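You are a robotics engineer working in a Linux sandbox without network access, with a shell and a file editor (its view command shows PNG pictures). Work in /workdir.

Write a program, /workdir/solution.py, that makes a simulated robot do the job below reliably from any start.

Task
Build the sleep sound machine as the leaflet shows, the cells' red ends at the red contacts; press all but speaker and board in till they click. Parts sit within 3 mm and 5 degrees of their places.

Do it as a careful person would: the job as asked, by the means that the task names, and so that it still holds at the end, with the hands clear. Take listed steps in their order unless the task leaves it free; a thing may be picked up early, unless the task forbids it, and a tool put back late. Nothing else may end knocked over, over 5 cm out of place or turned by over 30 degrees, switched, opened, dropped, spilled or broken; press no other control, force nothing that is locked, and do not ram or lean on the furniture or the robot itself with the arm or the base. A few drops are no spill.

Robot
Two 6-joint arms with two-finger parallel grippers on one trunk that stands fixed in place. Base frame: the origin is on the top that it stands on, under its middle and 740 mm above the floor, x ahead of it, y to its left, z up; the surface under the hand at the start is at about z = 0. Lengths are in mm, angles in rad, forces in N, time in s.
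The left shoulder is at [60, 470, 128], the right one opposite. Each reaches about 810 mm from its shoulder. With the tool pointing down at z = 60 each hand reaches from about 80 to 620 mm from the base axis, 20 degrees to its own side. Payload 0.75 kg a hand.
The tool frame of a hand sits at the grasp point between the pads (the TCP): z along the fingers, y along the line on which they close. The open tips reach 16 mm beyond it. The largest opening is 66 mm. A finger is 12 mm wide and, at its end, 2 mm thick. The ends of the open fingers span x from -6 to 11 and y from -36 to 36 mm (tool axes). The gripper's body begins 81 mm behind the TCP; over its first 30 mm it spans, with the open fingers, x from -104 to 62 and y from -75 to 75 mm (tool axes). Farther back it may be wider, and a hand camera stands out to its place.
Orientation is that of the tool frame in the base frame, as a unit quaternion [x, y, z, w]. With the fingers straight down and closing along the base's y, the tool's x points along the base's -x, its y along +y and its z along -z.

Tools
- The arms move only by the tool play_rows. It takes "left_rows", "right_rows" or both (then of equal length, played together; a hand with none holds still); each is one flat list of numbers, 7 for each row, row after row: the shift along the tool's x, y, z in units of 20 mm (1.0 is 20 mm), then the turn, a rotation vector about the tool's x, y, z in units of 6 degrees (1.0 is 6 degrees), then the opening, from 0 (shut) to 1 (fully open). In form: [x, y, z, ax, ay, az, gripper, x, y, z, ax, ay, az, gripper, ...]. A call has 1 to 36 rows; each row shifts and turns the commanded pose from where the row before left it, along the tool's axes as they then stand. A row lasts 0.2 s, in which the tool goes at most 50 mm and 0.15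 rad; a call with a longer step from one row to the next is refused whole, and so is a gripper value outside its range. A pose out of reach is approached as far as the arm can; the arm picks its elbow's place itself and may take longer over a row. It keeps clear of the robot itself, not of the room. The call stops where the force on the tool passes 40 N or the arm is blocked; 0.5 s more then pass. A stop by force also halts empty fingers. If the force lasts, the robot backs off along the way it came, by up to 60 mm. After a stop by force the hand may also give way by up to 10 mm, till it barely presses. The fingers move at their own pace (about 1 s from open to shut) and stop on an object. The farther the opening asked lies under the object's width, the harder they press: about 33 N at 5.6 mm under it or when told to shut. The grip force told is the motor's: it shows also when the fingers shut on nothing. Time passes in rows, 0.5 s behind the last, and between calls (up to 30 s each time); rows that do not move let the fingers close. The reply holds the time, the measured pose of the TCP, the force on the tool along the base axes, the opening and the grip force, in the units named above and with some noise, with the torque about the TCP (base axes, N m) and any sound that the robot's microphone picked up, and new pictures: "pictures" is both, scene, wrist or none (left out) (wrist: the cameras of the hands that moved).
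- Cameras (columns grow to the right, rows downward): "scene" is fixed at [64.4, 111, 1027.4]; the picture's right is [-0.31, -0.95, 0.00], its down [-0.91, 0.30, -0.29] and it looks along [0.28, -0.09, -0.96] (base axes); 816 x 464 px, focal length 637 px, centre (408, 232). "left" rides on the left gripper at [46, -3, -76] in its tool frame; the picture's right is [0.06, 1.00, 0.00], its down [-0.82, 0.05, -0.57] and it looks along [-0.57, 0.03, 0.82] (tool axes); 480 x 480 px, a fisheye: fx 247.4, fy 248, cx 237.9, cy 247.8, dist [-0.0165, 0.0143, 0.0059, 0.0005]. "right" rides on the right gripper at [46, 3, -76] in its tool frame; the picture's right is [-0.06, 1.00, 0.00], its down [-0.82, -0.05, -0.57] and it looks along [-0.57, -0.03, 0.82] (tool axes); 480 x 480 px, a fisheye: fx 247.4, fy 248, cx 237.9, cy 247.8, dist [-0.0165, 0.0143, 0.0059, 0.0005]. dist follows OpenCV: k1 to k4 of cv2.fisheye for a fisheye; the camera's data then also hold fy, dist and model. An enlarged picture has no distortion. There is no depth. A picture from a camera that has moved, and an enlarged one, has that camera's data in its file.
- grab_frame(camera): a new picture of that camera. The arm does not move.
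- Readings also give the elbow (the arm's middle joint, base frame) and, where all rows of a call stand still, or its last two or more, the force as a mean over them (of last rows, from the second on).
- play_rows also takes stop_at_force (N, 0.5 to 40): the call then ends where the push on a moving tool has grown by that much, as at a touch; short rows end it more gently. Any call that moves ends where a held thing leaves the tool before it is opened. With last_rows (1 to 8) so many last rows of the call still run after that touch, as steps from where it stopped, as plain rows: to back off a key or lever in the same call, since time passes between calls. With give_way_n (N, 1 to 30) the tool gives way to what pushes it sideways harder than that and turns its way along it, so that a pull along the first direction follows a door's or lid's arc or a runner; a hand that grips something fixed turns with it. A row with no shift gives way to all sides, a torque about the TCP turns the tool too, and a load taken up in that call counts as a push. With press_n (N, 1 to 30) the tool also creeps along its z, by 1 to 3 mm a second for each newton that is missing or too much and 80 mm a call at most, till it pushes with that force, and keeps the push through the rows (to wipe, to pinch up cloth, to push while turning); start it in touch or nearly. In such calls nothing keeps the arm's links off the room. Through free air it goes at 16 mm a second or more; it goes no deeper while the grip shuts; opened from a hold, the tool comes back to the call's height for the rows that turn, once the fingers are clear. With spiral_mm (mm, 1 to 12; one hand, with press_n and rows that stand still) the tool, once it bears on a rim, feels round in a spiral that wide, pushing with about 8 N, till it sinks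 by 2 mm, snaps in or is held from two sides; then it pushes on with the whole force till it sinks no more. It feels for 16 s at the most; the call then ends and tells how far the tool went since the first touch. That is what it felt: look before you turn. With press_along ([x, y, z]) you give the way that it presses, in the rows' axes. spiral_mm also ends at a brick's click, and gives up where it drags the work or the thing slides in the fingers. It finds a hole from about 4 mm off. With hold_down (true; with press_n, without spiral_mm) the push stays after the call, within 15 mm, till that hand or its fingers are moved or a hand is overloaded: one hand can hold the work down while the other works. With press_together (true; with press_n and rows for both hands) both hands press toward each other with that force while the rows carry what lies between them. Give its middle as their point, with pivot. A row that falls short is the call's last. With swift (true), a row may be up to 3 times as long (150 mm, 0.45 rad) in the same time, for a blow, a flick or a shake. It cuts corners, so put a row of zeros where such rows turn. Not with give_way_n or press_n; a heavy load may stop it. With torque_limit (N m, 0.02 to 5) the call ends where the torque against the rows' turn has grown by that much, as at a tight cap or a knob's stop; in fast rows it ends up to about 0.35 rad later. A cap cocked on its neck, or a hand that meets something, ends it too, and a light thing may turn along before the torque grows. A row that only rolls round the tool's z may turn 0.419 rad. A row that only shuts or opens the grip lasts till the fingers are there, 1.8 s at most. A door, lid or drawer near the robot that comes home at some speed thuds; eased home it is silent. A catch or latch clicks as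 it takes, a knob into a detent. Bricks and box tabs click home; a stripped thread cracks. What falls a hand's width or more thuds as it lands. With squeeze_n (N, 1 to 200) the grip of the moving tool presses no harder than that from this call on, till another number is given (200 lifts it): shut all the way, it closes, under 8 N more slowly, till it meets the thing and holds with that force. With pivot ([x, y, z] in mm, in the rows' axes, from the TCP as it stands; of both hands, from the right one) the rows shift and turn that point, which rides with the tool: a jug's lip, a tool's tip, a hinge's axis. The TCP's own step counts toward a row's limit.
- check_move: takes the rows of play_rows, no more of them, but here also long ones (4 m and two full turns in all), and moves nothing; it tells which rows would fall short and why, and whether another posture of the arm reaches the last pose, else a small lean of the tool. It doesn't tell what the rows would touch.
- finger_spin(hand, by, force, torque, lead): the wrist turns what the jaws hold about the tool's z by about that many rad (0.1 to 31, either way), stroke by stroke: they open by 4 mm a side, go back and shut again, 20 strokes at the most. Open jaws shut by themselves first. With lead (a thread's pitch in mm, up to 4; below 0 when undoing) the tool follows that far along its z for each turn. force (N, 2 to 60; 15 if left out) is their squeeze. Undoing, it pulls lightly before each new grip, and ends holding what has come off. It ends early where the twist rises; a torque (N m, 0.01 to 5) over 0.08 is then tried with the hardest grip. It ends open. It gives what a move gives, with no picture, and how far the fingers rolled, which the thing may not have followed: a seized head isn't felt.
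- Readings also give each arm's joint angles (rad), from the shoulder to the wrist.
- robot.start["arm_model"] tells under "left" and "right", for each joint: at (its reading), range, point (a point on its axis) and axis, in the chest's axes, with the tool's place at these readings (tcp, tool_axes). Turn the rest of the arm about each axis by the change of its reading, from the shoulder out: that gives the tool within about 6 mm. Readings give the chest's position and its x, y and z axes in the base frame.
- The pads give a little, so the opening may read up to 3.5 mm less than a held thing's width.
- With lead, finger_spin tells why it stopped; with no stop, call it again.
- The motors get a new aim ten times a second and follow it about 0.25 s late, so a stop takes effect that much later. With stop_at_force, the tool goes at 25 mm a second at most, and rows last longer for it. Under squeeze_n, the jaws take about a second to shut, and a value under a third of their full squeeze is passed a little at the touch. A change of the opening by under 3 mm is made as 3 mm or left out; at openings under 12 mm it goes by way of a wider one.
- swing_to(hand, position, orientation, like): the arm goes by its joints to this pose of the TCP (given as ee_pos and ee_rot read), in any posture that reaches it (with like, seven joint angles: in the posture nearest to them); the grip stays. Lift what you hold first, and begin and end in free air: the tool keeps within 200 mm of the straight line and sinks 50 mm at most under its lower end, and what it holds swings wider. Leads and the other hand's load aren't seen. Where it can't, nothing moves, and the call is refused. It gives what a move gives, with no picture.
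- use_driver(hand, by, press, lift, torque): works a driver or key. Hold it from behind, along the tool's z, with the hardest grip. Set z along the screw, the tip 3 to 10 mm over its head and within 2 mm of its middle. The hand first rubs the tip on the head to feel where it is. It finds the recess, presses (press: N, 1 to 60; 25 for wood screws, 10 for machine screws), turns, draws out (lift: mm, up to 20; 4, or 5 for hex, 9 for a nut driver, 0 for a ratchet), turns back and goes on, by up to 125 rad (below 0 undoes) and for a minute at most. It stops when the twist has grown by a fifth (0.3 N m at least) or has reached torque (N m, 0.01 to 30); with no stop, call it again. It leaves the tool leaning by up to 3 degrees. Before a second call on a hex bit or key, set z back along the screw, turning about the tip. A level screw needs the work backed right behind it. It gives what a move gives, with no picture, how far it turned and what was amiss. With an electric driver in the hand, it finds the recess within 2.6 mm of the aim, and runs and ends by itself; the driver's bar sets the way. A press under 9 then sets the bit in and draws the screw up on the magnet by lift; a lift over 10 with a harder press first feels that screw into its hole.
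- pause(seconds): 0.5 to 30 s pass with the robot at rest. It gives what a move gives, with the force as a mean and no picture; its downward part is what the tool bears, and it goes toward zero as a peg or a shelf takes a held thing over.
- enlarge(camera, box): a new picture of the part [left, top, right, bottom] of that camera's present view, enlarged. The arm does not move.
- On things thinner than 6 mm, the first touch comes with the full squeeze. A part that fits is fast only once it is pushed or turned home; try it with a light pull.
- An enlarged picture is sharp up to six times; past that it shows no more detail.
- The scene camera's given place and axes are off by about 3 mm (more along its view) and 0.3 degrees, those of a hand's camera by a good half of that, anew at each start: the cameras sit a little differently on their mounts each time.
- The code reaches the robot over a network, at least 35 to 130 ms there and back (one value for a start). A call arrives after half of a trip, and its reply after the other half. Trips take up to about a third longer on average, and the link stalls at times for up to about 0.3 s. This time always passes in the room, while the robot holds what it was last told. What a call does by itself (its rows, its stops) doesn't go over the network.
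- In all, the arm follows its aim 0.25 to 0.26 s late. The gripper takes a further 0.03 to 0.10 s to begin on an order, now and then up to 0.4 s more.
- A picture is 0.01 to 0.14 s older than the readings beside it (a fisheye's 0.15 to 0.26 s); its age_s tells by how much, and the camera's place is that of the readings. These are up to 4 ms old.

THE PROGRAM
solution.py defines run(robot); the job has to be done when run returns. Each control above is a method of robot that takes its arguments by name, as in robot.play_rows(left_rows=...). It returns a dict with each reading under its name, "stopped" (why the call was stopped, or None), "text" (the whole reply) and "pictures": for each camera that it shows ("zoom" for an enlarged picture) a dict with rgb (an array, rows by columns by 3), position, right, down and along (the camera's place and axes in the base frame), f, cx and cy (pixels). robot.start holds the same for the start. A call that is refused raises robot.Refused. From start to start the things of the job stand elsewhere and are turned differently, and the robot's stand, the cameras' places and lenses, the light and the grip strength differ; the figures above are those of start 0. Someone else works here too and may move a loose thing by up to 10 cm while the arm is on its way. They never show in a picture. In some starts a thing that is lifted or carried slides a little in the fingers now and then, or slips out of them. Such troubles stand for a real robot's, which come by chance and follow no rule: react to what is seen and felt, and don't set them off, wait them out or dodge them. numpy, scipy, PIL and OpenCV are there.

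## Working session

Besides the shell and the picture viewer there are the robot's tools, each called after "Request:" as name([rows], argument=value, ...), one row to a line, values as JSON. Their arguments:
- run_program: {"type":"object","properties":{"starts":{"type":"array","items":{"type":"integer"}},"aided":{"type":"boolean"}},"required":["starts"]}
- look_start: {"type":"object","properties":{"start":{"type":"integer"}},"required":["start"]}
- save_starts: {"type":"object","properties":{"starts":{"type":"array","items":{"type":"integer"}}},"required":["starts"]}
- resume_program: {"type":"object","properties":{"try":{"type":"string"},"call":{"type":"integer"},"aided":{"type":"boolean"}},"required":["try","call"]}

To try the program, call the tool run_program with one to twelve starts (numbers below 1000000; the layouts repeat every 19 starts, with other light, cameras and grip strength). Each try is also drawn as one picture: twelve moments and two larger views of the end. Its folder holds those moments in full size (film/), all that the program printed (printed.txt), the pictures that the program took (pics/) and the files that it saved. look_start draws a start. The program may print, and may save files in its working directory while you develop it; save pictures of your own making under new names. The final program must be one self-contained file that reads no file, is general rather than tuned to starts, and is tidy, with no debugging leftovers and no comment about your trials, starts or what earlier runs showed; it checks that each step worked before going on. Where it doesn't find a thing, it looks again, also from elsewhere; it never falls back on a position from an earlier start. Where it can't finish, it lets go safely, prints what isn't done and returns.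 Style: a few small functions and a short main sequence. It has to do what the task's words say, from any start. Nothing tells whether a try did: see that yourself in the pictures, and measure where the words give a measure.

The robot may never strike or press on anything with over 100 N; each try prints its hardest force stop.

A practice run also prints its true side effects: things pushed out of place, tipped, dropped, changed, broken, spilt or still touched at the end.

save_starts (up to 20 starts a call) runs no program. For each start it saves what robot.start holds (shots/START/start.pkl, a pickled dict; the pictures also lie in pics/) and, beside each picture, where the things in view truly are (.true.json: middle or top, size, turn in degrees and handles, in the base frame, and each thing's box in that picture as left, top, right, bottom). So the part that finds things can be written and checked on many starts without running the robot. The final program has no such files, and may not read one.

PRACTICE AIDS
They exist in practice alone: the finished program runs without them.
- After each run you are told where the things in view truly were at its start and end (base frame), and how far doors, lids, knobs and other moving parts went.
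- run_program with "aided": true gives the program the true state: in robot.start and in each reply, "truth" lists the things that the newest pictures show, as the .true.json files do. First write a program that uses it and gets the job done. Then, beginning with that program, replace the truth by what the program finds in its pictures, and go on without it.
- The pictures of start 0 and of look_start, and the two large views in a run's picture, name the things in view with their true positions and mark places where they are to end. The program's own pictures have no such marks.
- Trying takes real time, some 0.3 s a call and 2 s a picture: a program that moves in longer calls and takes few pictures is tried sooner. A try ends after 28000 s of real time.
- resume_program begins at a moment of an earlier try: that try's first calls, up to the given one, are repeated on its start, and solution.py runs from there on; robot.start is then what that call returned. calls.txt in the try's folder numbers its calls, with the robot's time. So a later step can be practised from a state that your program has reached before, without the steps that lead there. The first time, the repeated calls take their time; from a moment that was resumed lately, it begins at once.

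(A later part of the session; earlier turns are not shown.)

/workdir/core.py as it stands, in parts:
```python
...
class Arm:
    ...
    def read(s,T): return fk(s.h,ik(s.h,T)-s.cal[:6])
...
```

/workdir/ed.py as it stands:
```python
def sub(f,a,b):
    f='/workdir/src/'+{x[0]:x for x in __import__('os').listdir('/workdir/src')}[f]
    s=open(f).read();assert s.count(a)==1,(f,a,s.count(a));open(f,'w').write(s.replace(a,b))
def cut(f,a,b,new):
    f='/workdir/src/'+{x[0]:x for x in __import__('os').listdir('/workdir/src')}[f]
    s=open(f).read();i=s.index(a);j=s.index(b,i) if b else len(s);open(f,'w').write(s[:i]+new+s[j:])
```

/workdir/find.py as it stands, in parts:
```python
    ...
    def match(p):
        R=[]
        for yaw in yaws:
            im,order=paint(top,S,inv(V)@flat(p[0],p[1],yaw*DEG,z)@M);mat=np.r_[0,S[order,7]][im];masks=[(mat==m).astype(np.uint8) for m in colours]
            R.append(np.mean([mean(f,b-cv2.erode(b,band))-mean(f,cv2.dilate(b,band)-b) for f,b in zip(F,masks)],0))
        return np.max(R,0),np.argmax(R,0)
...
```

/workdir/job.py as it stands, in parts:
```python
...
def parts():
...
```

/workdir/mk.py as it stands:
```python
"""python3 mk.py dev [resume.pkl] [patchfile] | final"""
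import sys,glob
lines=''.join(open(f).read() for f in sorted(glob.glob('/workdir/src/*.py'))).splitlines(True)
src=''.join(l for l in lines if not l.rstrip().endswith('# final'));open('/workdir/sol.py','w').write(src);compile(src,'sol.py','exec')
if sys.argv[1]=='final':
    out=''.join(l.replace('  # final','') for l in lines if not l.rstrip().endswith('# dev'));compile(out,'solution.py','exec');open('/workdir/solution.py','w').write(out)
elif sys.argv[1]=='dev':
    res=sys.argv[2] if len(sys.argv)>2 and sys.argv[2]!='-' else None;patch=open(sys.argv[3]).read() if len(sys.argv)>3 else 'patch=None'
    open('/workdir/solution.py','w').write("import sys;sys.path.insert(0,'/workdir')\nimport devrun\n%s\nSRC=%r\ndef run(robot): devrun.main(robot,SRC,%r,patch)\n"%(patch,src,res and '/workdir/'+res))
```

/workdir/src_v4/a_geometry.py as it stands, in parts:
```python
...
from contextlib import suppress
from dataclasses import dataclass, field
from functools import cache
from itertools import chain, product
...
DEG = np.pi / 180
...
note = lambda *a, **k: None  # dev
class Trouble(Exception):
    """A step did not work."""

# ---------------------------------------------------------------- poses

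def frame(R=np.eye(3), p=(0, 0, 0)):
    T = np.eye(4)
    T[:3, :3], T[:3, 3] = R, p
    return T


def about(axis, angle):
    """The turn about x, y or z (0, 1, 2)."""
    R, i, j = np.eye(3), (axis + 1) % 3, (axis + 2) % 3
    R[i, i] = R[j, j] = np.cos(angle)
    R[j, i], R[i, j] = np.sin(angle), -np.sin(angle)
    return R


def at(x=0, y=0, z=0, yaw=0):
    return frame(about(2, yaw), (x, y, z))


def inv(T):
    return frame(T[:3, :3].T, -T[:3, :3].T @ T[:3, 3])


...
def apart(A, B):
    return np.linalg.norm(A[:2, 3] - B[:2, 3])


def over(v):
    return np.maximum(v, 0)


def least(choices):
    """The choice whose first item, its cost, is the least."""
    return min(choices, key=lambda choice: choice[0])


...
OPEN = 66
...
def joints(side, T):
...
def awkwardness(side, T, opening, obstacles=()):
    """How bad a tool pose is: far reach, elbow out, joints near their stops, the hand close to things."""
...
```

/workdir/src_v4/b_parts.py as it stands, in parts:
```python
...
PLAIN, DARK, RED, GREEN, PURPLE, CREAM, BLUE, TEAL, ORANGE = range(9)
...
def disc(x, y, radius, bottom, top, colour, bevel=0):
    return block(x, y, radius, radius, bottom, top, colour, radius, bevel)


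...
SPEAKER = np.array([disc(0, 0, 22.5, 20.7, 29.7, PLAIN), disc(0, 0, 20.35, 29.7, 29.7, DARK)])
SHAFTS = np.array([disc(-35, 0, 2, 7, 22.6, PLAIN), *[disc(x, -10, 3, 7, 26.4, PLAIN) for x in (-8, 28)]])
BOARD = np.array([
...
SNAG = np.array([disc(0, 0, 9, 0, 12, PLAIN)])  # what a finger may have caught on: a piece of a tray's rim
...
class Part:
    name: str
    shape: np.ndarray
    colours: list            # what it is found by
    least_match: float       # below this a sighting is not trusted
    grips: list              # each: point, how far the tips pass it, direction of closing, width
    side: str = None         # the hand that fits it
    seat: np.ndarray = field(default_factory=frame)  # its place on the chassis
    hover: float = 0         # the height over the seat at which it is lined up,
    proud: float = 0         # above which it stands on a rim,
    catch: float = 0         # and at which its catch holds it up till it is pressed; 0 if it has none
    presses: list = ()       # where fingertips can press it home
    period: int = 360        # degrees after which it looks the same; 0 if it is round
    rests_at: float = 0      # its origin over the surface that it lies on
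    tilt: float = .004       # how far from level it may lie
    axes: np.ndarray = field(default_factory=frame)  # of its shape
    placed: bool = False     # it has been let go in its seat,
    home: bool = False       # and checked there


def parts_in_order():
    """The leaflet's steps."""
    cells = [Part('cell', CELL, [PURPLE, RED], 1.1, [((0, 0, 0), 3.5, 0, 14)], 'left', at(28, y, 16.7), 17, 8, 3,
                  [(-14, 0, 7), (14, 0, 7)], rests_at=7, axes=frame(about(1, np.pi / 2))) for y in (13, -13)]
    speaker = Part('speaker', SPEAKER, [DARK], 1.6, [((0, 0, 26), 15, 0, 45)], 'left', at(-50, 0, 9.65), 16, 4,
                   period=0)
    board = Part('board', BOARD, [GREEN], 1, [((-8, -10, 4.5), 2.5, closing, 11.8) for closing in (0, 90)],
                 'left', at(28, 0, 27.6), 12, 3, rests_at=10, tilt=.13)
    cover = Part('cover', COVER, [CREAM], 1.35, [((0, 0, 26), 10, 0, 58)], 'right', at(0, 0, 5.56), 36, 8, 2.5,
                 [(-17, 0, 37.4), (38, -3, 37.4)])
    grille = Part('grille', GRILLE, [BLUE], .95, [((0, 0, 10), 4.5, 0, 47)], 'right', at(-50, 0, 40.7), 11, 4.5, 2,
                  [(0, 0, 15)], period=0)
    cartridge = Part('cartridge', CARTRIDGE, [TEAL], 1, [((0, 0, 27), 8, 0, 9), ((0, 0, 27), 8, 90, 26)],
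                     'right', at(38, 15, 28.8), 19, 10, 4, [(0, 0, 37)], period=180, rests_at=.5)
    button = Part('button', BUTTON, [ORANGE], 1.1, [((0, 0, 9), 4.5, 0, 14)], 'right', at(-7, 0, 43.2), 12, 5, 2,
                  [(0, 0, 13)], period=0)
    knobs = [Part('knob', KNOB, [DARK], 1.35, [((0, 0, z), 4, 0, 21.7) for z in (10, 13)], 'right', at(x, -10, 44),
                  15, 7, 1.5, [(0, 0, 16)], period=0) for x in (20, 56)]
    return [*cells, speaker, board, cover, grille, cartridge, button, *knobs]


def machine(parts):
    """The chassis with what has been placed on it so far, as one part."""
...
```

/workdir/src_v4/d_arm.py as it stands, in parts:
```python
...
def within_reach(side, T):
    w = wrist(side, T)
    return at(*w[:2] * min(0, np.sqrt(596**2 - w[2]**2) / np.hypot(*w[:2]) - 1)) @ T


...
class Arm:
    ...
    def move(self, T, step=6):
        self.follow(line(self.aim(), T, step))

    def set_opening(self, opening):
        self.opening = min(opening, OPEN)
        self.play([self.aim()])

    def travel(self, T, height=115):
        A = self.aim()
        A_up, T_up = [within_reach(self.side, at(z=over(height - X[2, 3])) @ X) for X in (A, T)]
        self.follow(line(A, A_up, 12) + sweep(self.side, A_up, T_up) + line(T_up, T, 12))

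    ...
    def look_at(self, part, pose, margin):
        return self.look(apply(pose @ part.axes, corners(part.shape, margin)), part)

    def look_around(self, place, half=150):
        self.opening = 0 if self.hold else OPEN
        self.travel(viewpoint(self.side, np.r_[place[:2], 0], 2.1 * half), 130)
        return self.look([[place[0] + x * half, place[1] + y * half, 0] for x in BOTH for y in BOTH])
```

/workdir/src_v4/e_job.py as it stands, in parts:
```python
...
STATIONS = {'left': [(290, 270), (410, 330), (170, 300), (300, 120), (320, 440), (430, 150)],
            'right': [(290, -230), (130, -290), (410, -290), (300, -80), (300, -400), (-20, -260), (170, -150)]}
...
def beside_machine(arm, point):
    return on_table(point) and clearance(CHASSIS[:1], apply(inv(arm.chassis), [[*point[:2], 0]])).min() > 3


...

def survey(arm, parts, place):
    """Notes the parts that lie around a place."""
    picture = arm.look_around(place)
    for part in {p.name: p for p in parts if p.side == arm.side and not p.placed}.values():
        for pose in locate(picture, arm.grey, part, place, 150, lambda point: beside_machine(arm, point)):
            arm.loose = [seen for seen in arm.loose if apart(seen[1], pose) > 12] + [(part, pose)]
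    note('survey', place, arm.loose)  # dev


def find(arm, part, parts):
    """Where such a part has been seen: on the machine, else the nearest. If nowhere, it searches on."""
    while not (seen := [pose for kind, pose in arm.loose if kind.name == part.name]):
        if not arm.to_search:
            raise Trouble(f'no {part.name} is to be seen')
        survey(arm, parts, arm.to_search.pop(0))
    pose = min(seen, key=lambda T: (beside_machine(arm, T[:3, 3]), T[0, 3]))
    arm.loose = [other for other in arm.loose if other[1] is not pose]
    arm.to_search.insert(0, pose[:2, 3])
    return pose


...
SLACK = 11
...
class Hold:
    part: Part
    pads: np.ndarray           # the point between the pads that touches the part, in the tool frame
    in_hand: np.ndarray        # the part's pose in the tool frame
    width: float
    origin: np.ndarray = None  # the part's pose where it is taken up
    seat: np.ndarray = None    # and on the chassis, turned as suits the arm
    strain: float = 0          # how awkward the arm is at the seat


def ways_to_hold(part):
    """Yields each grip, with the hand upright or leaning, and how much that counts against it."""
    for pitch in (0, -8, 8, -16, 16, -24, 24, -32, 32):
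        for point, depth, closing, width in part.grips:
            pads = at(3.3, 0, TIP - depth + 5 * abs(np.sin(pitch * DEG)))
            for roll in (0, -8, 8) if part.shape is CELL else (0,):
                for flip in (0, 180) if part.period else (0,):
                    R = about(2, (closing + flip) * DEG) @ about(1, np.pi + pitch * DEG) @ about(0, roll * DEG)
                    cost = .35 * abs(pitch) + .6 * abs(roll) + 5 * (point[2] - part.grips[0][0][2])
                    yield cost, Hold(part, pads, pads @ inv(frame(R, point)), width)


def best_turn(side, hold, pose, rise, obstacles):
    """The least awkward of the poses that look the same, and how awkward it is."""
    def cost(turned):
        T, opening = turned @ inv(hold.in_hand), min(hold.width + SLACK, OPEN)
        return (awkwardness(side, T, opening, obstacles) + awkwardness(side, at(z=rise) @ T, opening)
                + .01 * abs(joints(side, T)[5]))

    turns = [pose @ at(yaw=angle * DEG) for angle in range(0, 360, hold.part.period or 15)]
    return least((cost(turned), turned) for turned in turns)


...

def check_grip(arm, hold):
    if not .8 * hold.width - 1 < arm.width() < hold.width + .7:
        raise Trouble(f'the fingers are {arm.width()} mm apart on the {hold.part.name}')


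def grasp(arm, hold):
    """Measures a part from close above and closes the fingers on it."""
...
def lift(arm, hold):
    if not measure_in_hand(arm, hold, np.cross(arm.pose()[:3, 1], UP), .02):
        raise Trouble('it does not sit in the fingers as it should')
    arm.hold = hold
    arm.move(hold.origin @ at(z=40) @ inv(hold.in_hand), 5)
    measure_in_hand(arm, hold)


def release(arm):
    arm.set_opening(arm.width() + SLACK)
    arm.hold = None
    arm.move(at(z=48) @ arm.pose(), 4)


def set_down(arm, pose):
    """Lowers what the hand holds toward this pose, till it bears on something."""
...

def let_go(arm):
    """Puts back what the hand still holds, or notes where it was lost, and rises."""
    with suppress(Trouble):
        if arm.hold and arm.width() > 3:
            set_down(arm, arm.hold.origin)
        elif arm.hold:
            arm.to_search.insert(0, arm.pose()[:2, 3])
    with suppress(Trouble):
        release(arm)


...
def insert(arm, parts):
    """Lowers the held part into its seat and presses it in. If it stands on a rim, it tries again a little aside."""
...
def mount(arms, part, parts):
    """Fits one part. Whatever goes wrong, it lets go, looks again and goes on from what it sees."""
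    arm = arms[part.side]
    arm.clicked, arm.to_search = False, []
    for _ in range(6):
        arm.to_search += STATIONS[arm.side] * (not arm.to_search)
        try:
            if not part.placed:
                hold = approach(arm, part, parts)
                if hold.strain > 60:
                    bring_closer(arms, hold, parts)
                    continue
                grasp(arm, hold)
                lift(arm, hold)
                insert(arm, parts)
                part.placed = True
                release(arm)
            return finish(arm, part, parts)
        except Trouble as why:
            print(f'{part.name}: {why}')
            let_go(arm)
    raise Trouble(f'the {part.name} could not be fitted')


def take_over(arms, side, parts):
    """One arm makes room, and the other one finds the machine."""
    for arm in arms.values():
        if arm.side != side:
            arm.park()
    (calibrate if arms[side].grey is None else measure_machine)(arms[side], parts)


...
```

View /workdir/pics/v.png

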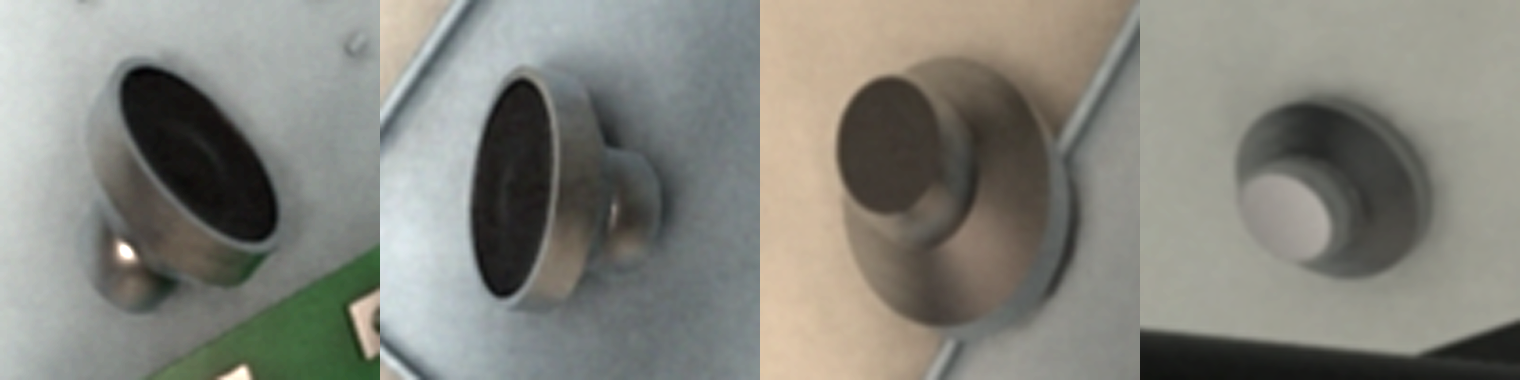

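```bash
cd /workdir; python3 - <<'E'
from ed import *
sub('a','from dataclasses import dataclass, field\n','from dataclasses import dataclass, field, replace\n')
sub('b','''SHAFTS = np''','''SPEAKER_SIDE = np.vstack([SPEAKER, disc(0, 0, 13, 1.5, 12, PLAIN)])
SPEAKER_BACK = np.array([disc(0, 0, 22.5, 0, 18, DARK, 9), disc(0, 0, 13, 18, 29.7, DARK, 1.7)])
SHAFTS = np''')
sub('b','''    placed: bool = False ''','''    leans: tuple = (0, -8, 8, -16, 16, -24, 24, -32, 32)  # degrees by which the hand may lean to take it
    fallen: tuple = ()       # what it is like when it has fallen over, as further parts;
    turn: np.ndarray = None  # each with the pose, from where it lies, in which it is to be put down again
    placed: bool = False ''')
sub('b','''def parts_in_order():''','''def fallen_speakers(speaker):
    """From its side it is stood on its foot; from its face it is turned so far that it settles on its side."""
    tipped = frame(about(1, 61 * DEG)) @ at(z=-29.7)
    on_side = replace(speaker, shape=SPEAKER_SIDE, least_match=1.2, grips=[((-4, 0, -2), 10, 0, 45)], period=360,
                      rests_at=24, tilt=.12, axes=tipped, leans=(-24, 24, -32, 32), turn=at(z=-24) @ inv(tipped))
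    on_face = replace(speaker, shape=SPEAKER_BACK, least_match=1.2, grips=[((0, 0, 24), 4, 0, 26)], tilt=.15,
                      leans=(-37, 37), turn=frame(about(1, 74 * DEG), (0, 0, 21.6)))
    return on_side, on_face


def parts_in_order():''')
sub('b','''                   period=0)
    board =''','''                   period=0)
    speaker.fallen = fallen_speakers(speaker)
    board =''')
cut('e','def survey(arm','def find(arm','''def survey(arm, parts, place):
    """Notes the parts that lie around a place, upright or else fallen over."""
    picture = arm.look_around(place)
    for part in {p.name: p for p in parts if p.side == arm.side and not p.placed}.values():
        for kind in (part, *part.fallen):
            poses = locate(picture, arm.grey, kind, place, 150, lambda point: beside_machine(arm, point))
            for pose in poses:
                arm.loose = [seen for seen in arm.loose if apart(seen[1], pose) > 12] + [(kind, pose)]
            if poses:
                break
    note('survey', place, arm.loose)  # dev


''')
cut('e','def find(arm','# ------------------------------------','''def find(arm, name, parts):
    """Such a part and where it has been seen: on the machine, else the nearest. If nowhere, it searches on."""
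    while not (seen := [(part, pose) for part, pose in arm.loose if part.name == name]):
        if not arm.to_search:
            raise Trouble(f'no {name} is to be seen')
        survey(arm, parts, arm.to_search.pop(0))
    part, pose = min(seen, key=lambda one: (beside_machine(arm, one[1][:3, 3]), one[1][0, 3]))
    arm.loose = [other for other in arm.loose if other[1] is not pose]
    arm.to_search.insert(0, pose[:2, 3])
    return part, pose


''')
sub('e','for pitch in (0, -8, 8, -16, 16, -24, 24, -32, 32):','for pitch in part.leans:')
cut('e','def best_turn(','def check_grip','''def turns(pose, period):
    return [pose @ at(yaw=angle * DEG) for angle in range(0, 360, period or 15)]


def handiest(side, hold, poses, rise, obstacles):
    """How awkward the least awkward of these poses of the part is, and that pose."""
    def cost(pose):
        T, opening = pose @ inv(hold.in_hand), min(hold.width + SLACK, OPEN)
        return (awkwardness(side, T, opening, obstacles) + awkwardness(side, at(z=rise) @ T, opening)
                + .01 * abs(joints(side, T)[5]))

    return least((cost(pose), pose) for pose in poses)


def choose_seat(side, hold, parts, chassis):
    part, built = hold.part, [(machine(parts).shape, chassis)]
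    hold.strain, seat = handiest(side, hold, turns(chassis @ part.seat, part.period), part.hover + 25, built)
    hold.seat = inv(chassis) @ seat


def plan_hold(arm, part, pose, parts, chassis):
    """The grip that best suits both the place where the part lies and the one where it is to go."""
    near = [(p.shape, T @ p.axes) for p, T in arm.loose if apart(T, pose) < 160] + [(SNAG, T) for T in arm.snags]
    best = (np.inf, None)
    for cost, hold in ways_to_hold(part):
        if cost < best[0]:
            to_take, hold.origin = handiest(arm.side, hold, turns(pose, part.period), 30, near)
            if part.turn is None:
                choose_seat(arm.side, hold, parts, chassis)
            else:
                righted = [T @ part.turn for T in turns(at(*pose[:3, 3]), 0)]
                hold.strain, hold.seat = handiest(arm.side, hold, righted, 40, near)
            best = least([best, (cost + to_take + hold.strain, hold)])
    note('plan', part.name, best[0], best[1])  # dev
    return best[1]


def approach(arm, name, parts):
    """Brings the hand over such a part, makes sure that it is still there, and gives the grip for it."""
    for _ in range(8):
        part, pose = find(arm, name, parts)
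        hold, arm.opening = plan_hold(arm, part, pose, parts, arm.chassis), OPEN
        if not beside_machine(arm, pose[:3, 3]):
            return hold
        arm.travel(within_reach(arm.side, hold.origin @ inv(hold.in_hand) @ at(z=-75)))
        found = locate(arm.look_at(part, pose, 30), arm.grey, part, pose[:2, 3], 25, leeway=.2)
        if found:
            return plan_hold(arm, part, min(found, key=lambda T: apart(T, pose)), parts, arm.chassis)
    raise Trouble(f'no {name} is where it seemed to be')


''')
sub('e','''    seat: np.ndarray = None    # and on the chassis, turned as suits the arm
''','''    seat: np.ndarray = None    # and on the chassis (a fallen one's on the table), turned as suits the arm
''')
sub('e','''def let_go(arm):''','''def turn_over(arm, hold):
    """Takes up a part that has fallen over and puts it down the better way up."""
    grasp(arm, hold)
    lift(arm, hold)
    set_down(arm, hold.seat)
    release(arm)


def let_go(arm):''')
sub('e','''    for _ in range(6):
        arm.to_search +=''','''    for _ in range(9):
        arm.to_search +=''')
sub('e','''                hold = approach(arm, part, parts)
                if hold.strain > 60:''','''                hold = approach(arm, part.name, parts)
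                if hold.part in part.fallen:
                    turn_over(arm, hold)
                    continue
                if hold.strain > 60:''')
E
cat > exp10.py <<'E'
def patch(s):
    import numpy as np
    def build(arms, parts):
        s.take_over(arms,'left',parts);arm=arms['left'];sp=parts[2];rng=np.random.default_rng(int(arm.chassis[0,3]*7))
        inner=s.locate
        def locate(picture,grey,part,*a,**k):
            if part.name=='speaker': print('FORM',0 if part.turn is None else 1+(part.period==0),[(t['centre'],t['tilt']) for t in arm.robot.truth or [] if 'speaker' in t['name'].split()[-1]])
            return inner(picture,grey,part,*a,**k)
        s.locate=locate;home=None
        for rnd in range(6):
            print('ROUND',rnd)
            for _ in range(8):
                arm.to_search+=s.STATIONS['left']*(not arm.to_search)
                try:
                    hold=s.approach(arm,'speaker',parts)
                    if hold.part is not sp: print('TURN',hold.part.period);s.turn_over(arm,hold);continue
                    s.grasp(arm,hold);s.lift(arm,hold);break
                except s.Trouble as why: print('speaker:',why);s.let_go(arm)
            else: print('LOST');return
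            print('UPRIGHT');home=hold.origin[:3,3] if home is None else home
            for _ in range(300):
                face=rnd%2;p=home+[*rng.uniform(-35,35,2),35+25*face]
                a=rng.uniform(0,6.3);R=s.about(2,a)@s.about(1,(58+25*face)*s.DEG)@s.about(2,rng.choice([0,np.pi]))@s.about(1,np.pi)
                T=s.frame(R,p+[0,0,20+30*face])
                if s.awkwardness('left',T,66)<15: break
            arm.travel(T,150);arm.set_opening(66);arm.hold=None;arm.move(s.at(z=48)@arm.pose());arm.to_search=[home[:2]];arm.loose=[e for e in arm.loose if e[0].name!='speaker']
    s.build=build
E
python3 mk.py dev - exp10.py
cat > s10.py <<'E'
import sys,glob,re
for d in sorted(sum([glob.glob('/workdir/runs/%s*'%a) for a in sys.argv[1:]],[])):
    L=open(d+'/log.txt').read();print('##',d.split('/')[-1],L.strip().split('\n')[-1])
    if 'Traceback' in L: print(L[L.index('Traceback'):][-500:])
    for sec in L.split('ROUND ')[2:]:
        o=[];last=None
        for l in sec.split('\n'):
            if l.startswith('FORM'):
                t=re.findall(r'\], (\d+)\)',l);t=t[0] if t else '-'
                if t!=last: o.append('<%s°>'%t)
                last=t
            elif l.startswith('TURN'): o.append('side' if '360' in l else 'face')
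            elif l.startswith(('UPRIGHT','LOST')): o.append(l)
            elif l.startswith('speaker:'): o.append('!'+l[9:60])
            elif re.match(r'   \[\d+\] (stopped|left hand out)',l): o.append(l.strip()[:60])
            elif l.startswith('  survey'): o.append('s')
        print('  ',sec[0],*o)
E
```

```text
(no output)
```

Request:
run_program(starts=[0,8], aided=true)

```text
start 0: the program ran to its end; ended at 678 s after 271 calls; force stops 0; side effects: none; picture: runs/049_start0/film.png
truly, at the start (base frame, mm): sound machine chassis middle [357.0, 25.0, 17.0], turned 17.0 degrees; small speaker middle [273.0, 222.0, 19.0], turned -89.0 degrees; circuit board middle [371.0, 354.0, 25.0], turned 169.0 degrees; lithium cell middle [248.0, 327.0, 11.0], turned -89.0 degrees; lithium cell middle [293.0, 328.0, 11.0], turned 91.0 degrees; sound machine cover middle [389.0, -260.0, 25.0], turned -96.0 degrees; speaker grille middle [292.0, -195.0, 12.0], turned -96.0 degrees; sound cartridge middle [318.0, -313.0, 23.0], turned -96.0 degrees; power button middle [316.0, -258.0, 11.0], turned -96.0 degrees; control knob middle [267.0, -248.0, 12.0], turned -96.0 degrees; control knob middle [166.0, -340.0, 8.0], turned -150.0 degrees; cover tray middle [332.0, -254.0, 6.0], turned -96.0 degrees; cell tray middle [319.0, 276.0, 7.0], turned -89.0 degrees; leaflet middle [584.0, 38.0, 133.0], turned -95.0 degrees
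truly, at the end (base frame, mm): sound machine chassis middle [357.0, 25.0, 17.0], turned 17.0 degrees; small speaker middle [243.0, 187.0, 21.0], turned 120.0 degrees; circuit board middle [371.0, 354.0, 25.0], turned 170.0 degrees; lithium cell middle [248.0, 327.0, 11.0], turned -89.0 degrees; lithium cell middle [293.0, 328.0, 11.0], turned 91.0 degrees; sound machine cover middle [389.0, -260.0, 25.0], turned -96.0 degrees; speaker grille middle [292.0, -195.0, 12.0], turned -96.0 degrees; sound cartridge middle [318.0, -313.0, 23.0], turned -96.0 degrees; power button middle [316.0, -258.0, 11.0], turned -96.0 degrees; control knob middle [267.0, -248.0, 12.0], turned -96.0 degrees; control knob middle [166.0, -340.0, 8.0], turned -150.0 degrees; cell tray middle [319.0, 275.0, 7.0], turned -89.0 degrees; cover tray middle [332.0, -254.0, 6.0], turned -96.0 degrees

start 8: the program ran to its end; ended at 610 s after 251 calls; force stops 0; side effects: none; picture: runs/049_start8/film.png
truly, at the start (base frame, mm): sound machine chassis middle [281.0, -4.0, 17.0], turned 174.0 degrees; small speaker middle [287.0, 206.0, 19.0], turned -87.0 degrees; circuit board middle [439.0, 309.0, 25.0], turned 168.0 degrees; lithium cell middle [261.0, 310.0, 11.0], turned -87.0 degrees; lithium cell middle [306.0, 312.0, 11.0], turned 93.0 degrees; sound machine cover middle [378.0, -265.0, 25.0], turned -90.0 degrees; speaker grille middle [275.0, -210.0, 12.0], turned -90.0 degrees; sound cartridge middle [312.0, -325.0, 23.0], turned -90.0 degrees; power button middle [305.0, -270.0, 11.0], turned -90.0 degrees; control knob middle [255.0, -265.0, 12.0], turned -90.0 degrees; control knob middle [36.0, -286.0, 8.0], turned -25.0 degrees; cell tray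 middle [333.0, 260.0, 7.0], turned -87.0 degrees; leaflet middle [573.0, -14.0, 133.0], turned -89.0 degrees; cover tray middle [320.0, -265.0, 6.0], turned -90.0 degrees
truly, at the end (base frame, mm): sound machine chassis middle [281.0, -4.0, 17.0], turned 174.0 degrees; small speaker middle [294.0, 222.0, 21.0], turned -77.0 degrees; circuit board middle [440.0, 309.0, 25.0], turned 168.0 degrees; lithium cell middle [261.0, 310.0, 11.0], turned -87.0 degrees; lithium cell middle [306.0, 312.0, 11.0], turned 93.0 degrees; sound machine cover middle [378.0, -265.0, 25.0], turned -90.0 degrees; speaker grille middle [275.0, -210.0, 12.0], turned -90.0 degrees; sound cartridge middle [312.0, -325.0, 23.0], turned -90.0 degrees; power button middle [305.0, -270.0, 11.0], turned -90.0 degrees; control knob middle [255.0, -265.0, 12.0], turned -90.0 degrees; control knob middle [36.0, -286.0, 8.0], turned -25.0 degrees; cover tray middle [320.0, -265.0, 6.0], turned -90.0 degrees; cell tray middle [333.0, 260.0, 7.0], turned -87.0 degrees
```

```bash
cd /workdir; python3 s10.py 049; awk '/ROUND 1/{f=1} /ROUND 2/{f=0} f' runs/049_start0/log.txt | grep -vE "match [0-9]+ (cell|board)" | cut -c1-130 | head -50
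```

```text
## 049_start0 END t 678 calls 271
   1 <61°> s !the left arm was stopped: stopped in row 7 (left ha s !the left arm was stopped: stopped in row 8 (left ha s !the left arm was stopped: stopped in row 7 (left ha s !the left arm was stopped: stopped in row 8 (left ha s side <0°> s UPRIGHT
   2 <65°> s side <0°> s UPRIGHT
   3 <61°> s side <0°> s UPRIGHT
   4 <61°> s side <0°> s UPRIGHT
   5 <61°> s side <0°> s UPRIGHT
## 049_start8 END t 610 calls 251
   1 <61°> s side <0°> s UPRIGHT
   2 <61°> s side <0°> s UPRIGHT
   3 <62°> s side <0°> s UPRIGHT
   4 <61°> s side <0°> s UPRIGHT
   5 <61°> s side <0°> s UPRIGHT
ROUND 1
FORM 0 [([239.0, 217.0, 21.0], 61)]
  match 37 speaker 0.75+0.36 [234.  222.7   3.5] 0
  match 37 speaker 0.60+0.26 [340.3 347.4   4.4] -0
  match 37 speaker 0.49+0.21 [380.8 338.8   4.5] -0
FORM 1 [([239.0, 217.0, 21.0], 61)]
  match 37 speaker 1.22+0.86 [229.3 226.2  25.4] 137
  match 37 speaker 0.56+0.31 [402.5  62.3  14. ] -127
  match 37 speaker 0.60+0.38 [342.9 368.8 -22.6] 167
  survey [272.93 222.81] [('cell', 293, 328), ('cell', 248, 328), ('speaker', 229, 226), ('board', 372, 351)]
  plan speaker 28.6 axis [-0.41  0.   -0.91] w 45
   [38] the left upper arm leant on something, up to 104 N | hardest press of base, trunk or arm so far: 103 N | stopped in row 7 
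speaker: the left arm was stopped: stopped in row 7 (left hand): the arm was blocked (upper arm on something outside); the command
   [39] the left upper arm leant on something, up to 6 N | hardest press of base, trunk or arm so far: 103 N
   [40] the left upper arm leant on something, up to 44 N | hardest press of base, trunk or arm so far: 103 N | stopped in row 9 (
   [41] hardest press of base, trunk or arm so far: 103 N
FORM 0 [([239.0, 217.0, 21.0], 61)]
  match 42 speaker 0.72+0.41 [235.4 219.5   3.7] 0
  match 42 speaker 0.59+0.26 [336.9 345.5   3.8] 0
  match 42 speaker 0.46+0.27 [368.4 342.6   4.2] -0
FORM 1 [([239.0, 217.0, 21.0], 61)]
  match 42 speaker 1.19+0.85 [230.  225.7  24.5] 138
  match 42 speaker 0.60+0.36 [366.7 347.2   2.8] -79
  match 42 speaker 0.56+0.32 [390.3 344.8  15. ] 24
  survey [229.31 226.19] [('cell', 248, 327), ('cell', 294, 328), ('speaker', 230, 226), ('board', 366, 350)]
  plan speaker 23.1 axis [-0.41  0.   -0.91] w 45
   [43] the left upper arm leant on something, up to 49 N | hardest press of base, trunk or arm so far: 103 N | stopped in row 8 (
speaker: the left arm was stopped: stopped in row 8 (left hand): the arm was blocked (upper arm on something outside); the command
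   [44] the left upper arm leant on something, up to 4 N | hardest press of base, trunk or arm so far: 103 N
   [45] the left upper arm leant on something, up to 46 N | hardest press of base, trunk or arm so far: 103 N | stopped in row 9 (
   [46] hardest press of base, trunk or arm so far: 103 N
FORM 0 [([239.0, 217.0, 21.0], 61)]
  match 47 speaker 0.72+0.38 [234.8 219.4   4.1] -0
  match 47 speaker 0.59+0.28 [335.9 345.    4.2] 0
  match 47 speaker 0.46+0.26 [367.2 339.5   4.1] 0
FORM 1 [([239.0, 217.0, 21.0], 61)]
  match 47 speaker 1.17+0.85 [229.6 225.4  23.2] 138
  match 47 speaker 0.58+0.39 [348.9 362.7 -17.3] 8
  match 47 speaker 0.59+0.32 [342.6 332.1  33.2] 100
  survey [229.95 225.75] [('cell', 248, 327), ('cell', 293, 328), ('speaker', 230, 225), ('board', 365, 349)]
  plan speaker 23.6 axis [-0.41  0.   -0.91] w 45
   [48] the left upper arm leant on something, up to 42 N | hardest press of base, trunk or arm so far: 103 N | stopped in row 7 (
speaker: the left arm was stopped: stopped in row 7 (left hand): the arm was blocked (upper arm on something outside); the command
   [49] the left upper arm leant on something, up to 7 N | hardest press of base, trunk or arm so far: 103 N
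   [50] the left upper arm leant on something, up to 46 N | hardest press of base, trunk or arm so far: 103 N | stopped in row 10 
   [51] hardest press of base, trunk or arm so far: 103 N
FORM 0 [([239.0, 217.0, 21.0], 61)]
  match 52 speaker 0.73+0.40 [235.1 219.5   3.7] 0
  match 52 speaker 0.59+0.26 [337.3 347.1   4.1] -0
  match 52 speaker 0.47+0.28 [367.8 342.7   4.2] -0
```

```bash
cd /workdir && ls && wc -l src/*.py cand_v3.py && cat mk.py && cat exp10.py
```

```text
__pycache__
ba.py
banked_v1.py
base.py
cand_v2.py
cand_v3.py
core.py
dev.py
devrun.py
ed.py
exp1.py
exp10.py
exp2.py
exp3.py
exp4.py
exp5.py
exp6.py
exp7.py
exp8.py
exp9.py
find.py
harness.py
job.py
kin.py
lay.py
lg.sh
mk.py
models.py
mont.py
p.py
pd.py
pics
pp.py
refine.py
runs
s10.py
s2.py
shots
show.py
sl.py
sol.py
solution.py
src
src_v1
src_v2
src_v3
src_v4
st.py
start0
t1.py
t10.py
t11.py
t2.py
t3.py
t4.py
t5.py
t6.py
t7.py
t8.py
t9.py
tb.py
tc.py
tf.py
th.py
th2.py
tl.py
tl2.py
tp.py
ts.py
tv.py
tw.py
v.py
vis.py
vv.py
wrap.py
   164 src/a_geometry.py
   136 src/b_parts.py
   262 src/c_vision.py
   166 src/d_arm.py
   471 src/e_job.py
  1134 cand_v3.py
  2333 total
"""python3 mk.py dev [resume.pkl] [patchfile] | final"""
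import sys,glob
lines=''.join(open(f).read() for f in sorted(glob.glob('/workdir/src/*.py'))).splitlines(True)
src=''.join(l for l in lines if not l.rstrip().endswith('# final'));open('/workdir/sol.py','w').write(src);compile(src,'sol.py','exec')
if sys.argv[1]=='final':
    out=''.join(l.replace('  # final','') for l in lines if not l.rstrip().endswith('# dev'));compile(out,'solution.py','exec');open('/workdir/solution.py','w').write(out)
elif sys.argv[1]=='dev':
    res=sys.argv[2] if len(sys.argv)>2 and sys.argv[2]!='-' else None;patch=open(sys.argv[3]).read() if len(sys.argv)>3 else 'patch=None'
    open('/workdir/solution.py','w').write("import sys;sys.path.insert(0,'/workdir')\nimport devrun\n%s\nSRC=%r\ndef run(robot): devrun.main(robot,SRC,%r,patch)\n"%(patch,src,res and '/workdir/'+res))
def patch(s):
    import numpy as np
    def build(arms, parts):
        s.take_over(arms,'left',parts);arm=arms['left'];sp=parts[2];rng=np.random.default_rng(int(arm.chassis[0,3]*7))
        inner=s.locate
        def locate(picture,grey,part,*a,**k):
            if part.name=='speaker': print('FORM',0 if part.turn is None else 1+(part.period==0),[(t['centre'],t['tilt']) for t in arm.robot.truth or [] if 'speaker' in t['name'].split()[-1]])
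            return inner(picture,grey,part,*a,**k)
        s.locate=locate;home=None
        for rnd in range(6):
            print('ROUND',rnd)
            for _ in range(8):
                arm.to_search+=s.STATIONS['left']*(not arm.to_search)
                try:
                    hold=s.approach(arm,'speaker',parts)
                    if hold.part is not sp: print('TURN',hold.part.period);s.turn_over(arm,hold);continue
                    s.grasp(arm,hold);s.lift(arm,hold);break
                except s.Trouble as why: print('speaker:',why);s.let_go(arm)
            else: print('LOST');return
            print('UPRIGHT');home=hold.origin[:3,3] if home is None else home
            for _ in range(300):
                face=rnd%2;p=home+[*rng.uniform(-35,35,2),35+25*face]
                a=rng.uniform(0,6.3);R=s.about(2,a)@s.about(1,(58+25*face)*s.DEG)@s.about(2,rng.choice([0,np.pi]))@s.about(1,np.pi)
                T=s.frame(R,p+[0,0,20+30*face])
                if s.awkwardness('left',T,66)<15: break
            arm.travel(T,150);arm.set_opening(66);arm.hold=None;arm.move(s.at(z=48)@arm.pose());arm.to_search=[home[:2]];arm.loose=[e for e in arm.loose if e[0].name!='speaker']
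    s.build=build
```

```bash
cd /workdir && cat src/d_arm.py
```

```text
# ---------------------------------------------------------------- moving and looking

def line(A, B, step):
    change = to_vector(inv(A) @ B)
    count = int(max(np.linalg.norm(change[:3]) / step, np.linalg.norm(change[3:]) / .1)) + 1
    return [blend(A, B, (k + 1) / count) for k in range(count)]


def within_reach(side, T):
    w = wrist(side, T)
    return at(*w[:2] * min(0, np.sqrt(596**2 - w[2]**2) / np.hypot(*w[:2]) - 1)) @ T


def sweep(side, A, B):
    """A path that arcs round the trunk and turns the hand as its joints allow."""
    ends = np.array([[np.hypot(*T[:2, 3]), np.arctan2(T[1, 3], T[0, 3]), T[2, 3], *joints(side, T)] for T in (A, B)])
    path = [A]
    for t in np.linspace(0, 1, 201)[1:]:
        out, bearing, z, *q = np.array([1 - t, t]) @ ends
        T = within_reach(side, frame(forward(side, q)[0][:3, :3], about(2, bearing) @ [out, 0, z]))
        change = to_vector(inv(path[-1]) @ T)
        if t == 1 or np.linalg.norm(change[:3]) > 30 or np.linalg.norm(change[3:]) > .11:
            path.append(T)
    return path[1:]


def viewpoint(side, point, distance, spin=0, sideways=0, lean=0):
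    """A tool pose from which the hand's camera looks at a point; angles in degrees."""
    s, way, choices = SIDES[side], point - shoulder(side), []
    for pitch, twist in product(range(-30, 60, 5), range(-60, 61, 20)):
        R = (about(2, np.arctan2(way[1], way[0])) @ about(1, np.pi - pitch * DEG)
             @ about(0, s * sideways * DEG) @ about(2, -s * (spin + twist) * DEG))
        T = frame(R, point - R @ (camera_mount(side)[:3, 3] + distance * np.array([-.15, 0, .99])))
        choices.append((awkwardness(side, T, OPEN) + .2 * abs(pitch - lean) + .4 * abs(twist) + over(85 - T[2, 3]), T))
    return least(choices)[1]


class Arm:
    """An arm and what it has seen. Its poses are true ones: the errors of its readings are taken out."""

    def __init__(self, robot, side):
        self.robot, self.side, self.reply = robot, side, robot.start
        self.lens = robot.start['pictures'][side]
        self.errors = np.zeros(12)  # of the six joint readings, then of the camera's mount
        self.lag = np.zeros(6)      # by which the joints stay behind on the way down
        self.command, self.opening, self.hold, self.clicked = self.reading(), OPEN, None, False
        self.chassis, self.grey = None, None  # the machine's pose and the table's colour, as this camera sees them
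        self.loose, self.to_search = [], []   # parts seen lying about, and places still to look at
        self.snags = []                       # where the fingers have caught on something

    def reading(self):
        turn = Rotation.from_quat(self.reply[self.side + '_ee_rot'])
        return frame(turn.as_matrix(), self.reply[self.side + '_ee_pos'])

    def width(self):
        return self.reply[self.side + '_gripper_width']

    def offset(self, T, angles):
        return forward(self.side, joints(self.side, T) + angles)[0]

    def pose(self):
        return self.offset(self.reading(), self.errors[:6])

    def aim(self):
        return self.offset(self.command, self.errors[:6] - self.lag)

    def camera(self, reading, errors):
        return self.offset(reading, errors[:6]) @ camera_mount(self.side) @ to_pose(errors[6:12])

    def play(self, path, **options):
        """Goes through these poses, a row each. Tells whether it came to the end."""
        for first in range(0, len(path), 36):
            rows = []
            for T in path[first:first + 36]:
                row = (to_vector(inv(self.command) @ self.offset(T, self.lag - self.errors[:6])) / ROW_UNIT).round(2)
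                self.command = self.command @ to_pose(row * ROW_UNIT)
                rows += [*row.tolist(), self.opening / OPEN]
            self.reply = self.robot.play_rows(**{self.side + '_rows': rows}, **options)
            for sound in re.findall(r'\b(snap|click|pop)', self.reply['text']):
                self.clicked = sound != 'pop'
            if self.reply['stopped'] or 'out of reach' in self.reply['text']:
                self.command = self.reading()
                return False
        return True

    def follow(self, path):
        if not self.play(path + path[-1:]):
            raise Trouble(f"the {self.side} arm was stopped: {self.reply['stopped'] or 'out of reach'}")

    def move(self, T, step=6):
        self.follow(line(self.aim(), T, step))

    def set_opening(self, opening):
        self.opening = min(opening, OPEN)
        self.play([self.aim()])

    def travel(self, T, height=115):
        A = self.aim()
        A_up, T_up = [within_reach(self.side, at(z=over(height - X[2, 3])) @ X) for X in (A, T)]
        self.follow(line(A, A_up, 12) + sweep(self.side, A_up, T_up) + line(T_up, T, 12))

    def park(self):
        T = frame(about(1, np.pi), (340, 430 * SIDES[self.side], 200))
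        if apart(self.aim(), T) > 20:
            self.travel(T)

    def descend(self, T, up, farther=0):
        """Comes down to T and farther, at a steady pace and with a run-up that takes up the joints' friction."""
        heights = np.linspace(18, -farther, round(10 + farther / 2))
        path = [self.offset(at(*up * height) @ T, [0, -.0025 * over(height), 0, 0, 0, 0]) for height in heights]
        return self.play(line(self.aim(), path[0], 10) + path)

    def settle(self, T, up, shares=(1, .5, .35)):
        """Comes down to T several times, and learns how far the joints lag."""
        for share in shares:
            if not self.descend(T, up):
                raise Trouble('the hand met something')
            note('settle', self.pose()[:3, 3] - T[:3, 3])  # dev
            self.lag += share * (joints(self.side, T) - joints(self.side, self.pose()))

    def height_over(self, T):
        return self.pose()[2, 3] - T[2, 3]

    def bear(self, T, force):
        """With the tool held up near T, aims so far beyond that the soft joints press straight down with this force."""
        rest = at(z=self.height_over(T)) @ T
        gives = forward(self.side, joints(self.side, rest))[1] @ [0, 0, -force] / STIFFNESS
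        done = self.play(line(self.aim(), self.offset(rest, gives), 3))  # dev
        note('push', force, self, T)  # dev
        return done  # dev
        return self.play(line(self.aim(), self.offset(rest, gives), 3))  # final

    def cover_hand(self, picture, tool):
        """Marks what the fingers hide in a picture that is taken with the tool at this pose."""
        finger = np.array([[9.5, -.3, 16.5], [-3, -.3, 16.5], [9.5, 3, 16.5], [-14, -.3, -50],
                           [22, -.3, -40], [22, 30, -40], [-14, 30, -40]]) + [0, self.width() / 2, 0]
        for y in BOTH:
            picture.fill(picture.hidden, tool, finger * [1, y, 1], 1)
        return picture

    def look(self, points, target=None):
        """An enlarged picture of these points. The hand's load counts as in the way, unless it is the target."""
        camera = self.camera(self.reading(), self.errors)
        P = apply(inv(camera), points)
        P = P[:, :2] / np.maximum(P[:, 2:], 1)
        low, high = np.clip(P.min(0), -1.3, 1.1), np.clip(P.max(0), -1.1, 1.3)
        (u, v), half = (low + high) / 2, max(.16, (high - low).max() / 2)
        ends = fisheye_pixels(self.lens, np.array([[[u + x * half, v + y * half, 1] for x in BOTH] for y in BOTH]))
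        box = np.clip([ends[:, 0, 0].max(), ends[0, :, 1].max(), ends[:, 1, 0].min(), ends[1, :, 1].min()], 0, 480)
        shot = self.robot.enlarge(camera=self.side, box=box.astype(int).tolist())['pictures']['zoom']
        rgb = cv2.GaussianBlur(shot['rgb'].astype(np.float32), (0, 0), .6)
        picture = Picture(rgb, shot['f'], (shot['cx'], shot['cy']), camera).shrunk(np.mean(points, 0), 6)
        if self.hold and self.hold.part is not target:
            picture.hide(self.hold.part.shape, self.pose() @ self.hold.in_hand @ self.hold.part.axes)
        note('look', self, picture)  # dev
        return self.cover_hand(picture, self.pose())

    def look_at(self, part, pose, margin):
        return self.look(apply(pose @ part.axes, corners(part.shape, margin)), part)

    def look_around(self, place, half=150):
        self.opening = 0 if self.hold else OPEN
        self.travel(viewpoint(self.side, np.r_[place[:2], 0], 2.1 * half), 130)
        return self.look([[place[0] + x * half, place[1] + y * half, 0] for x in BOTH for y in BOTH])
```

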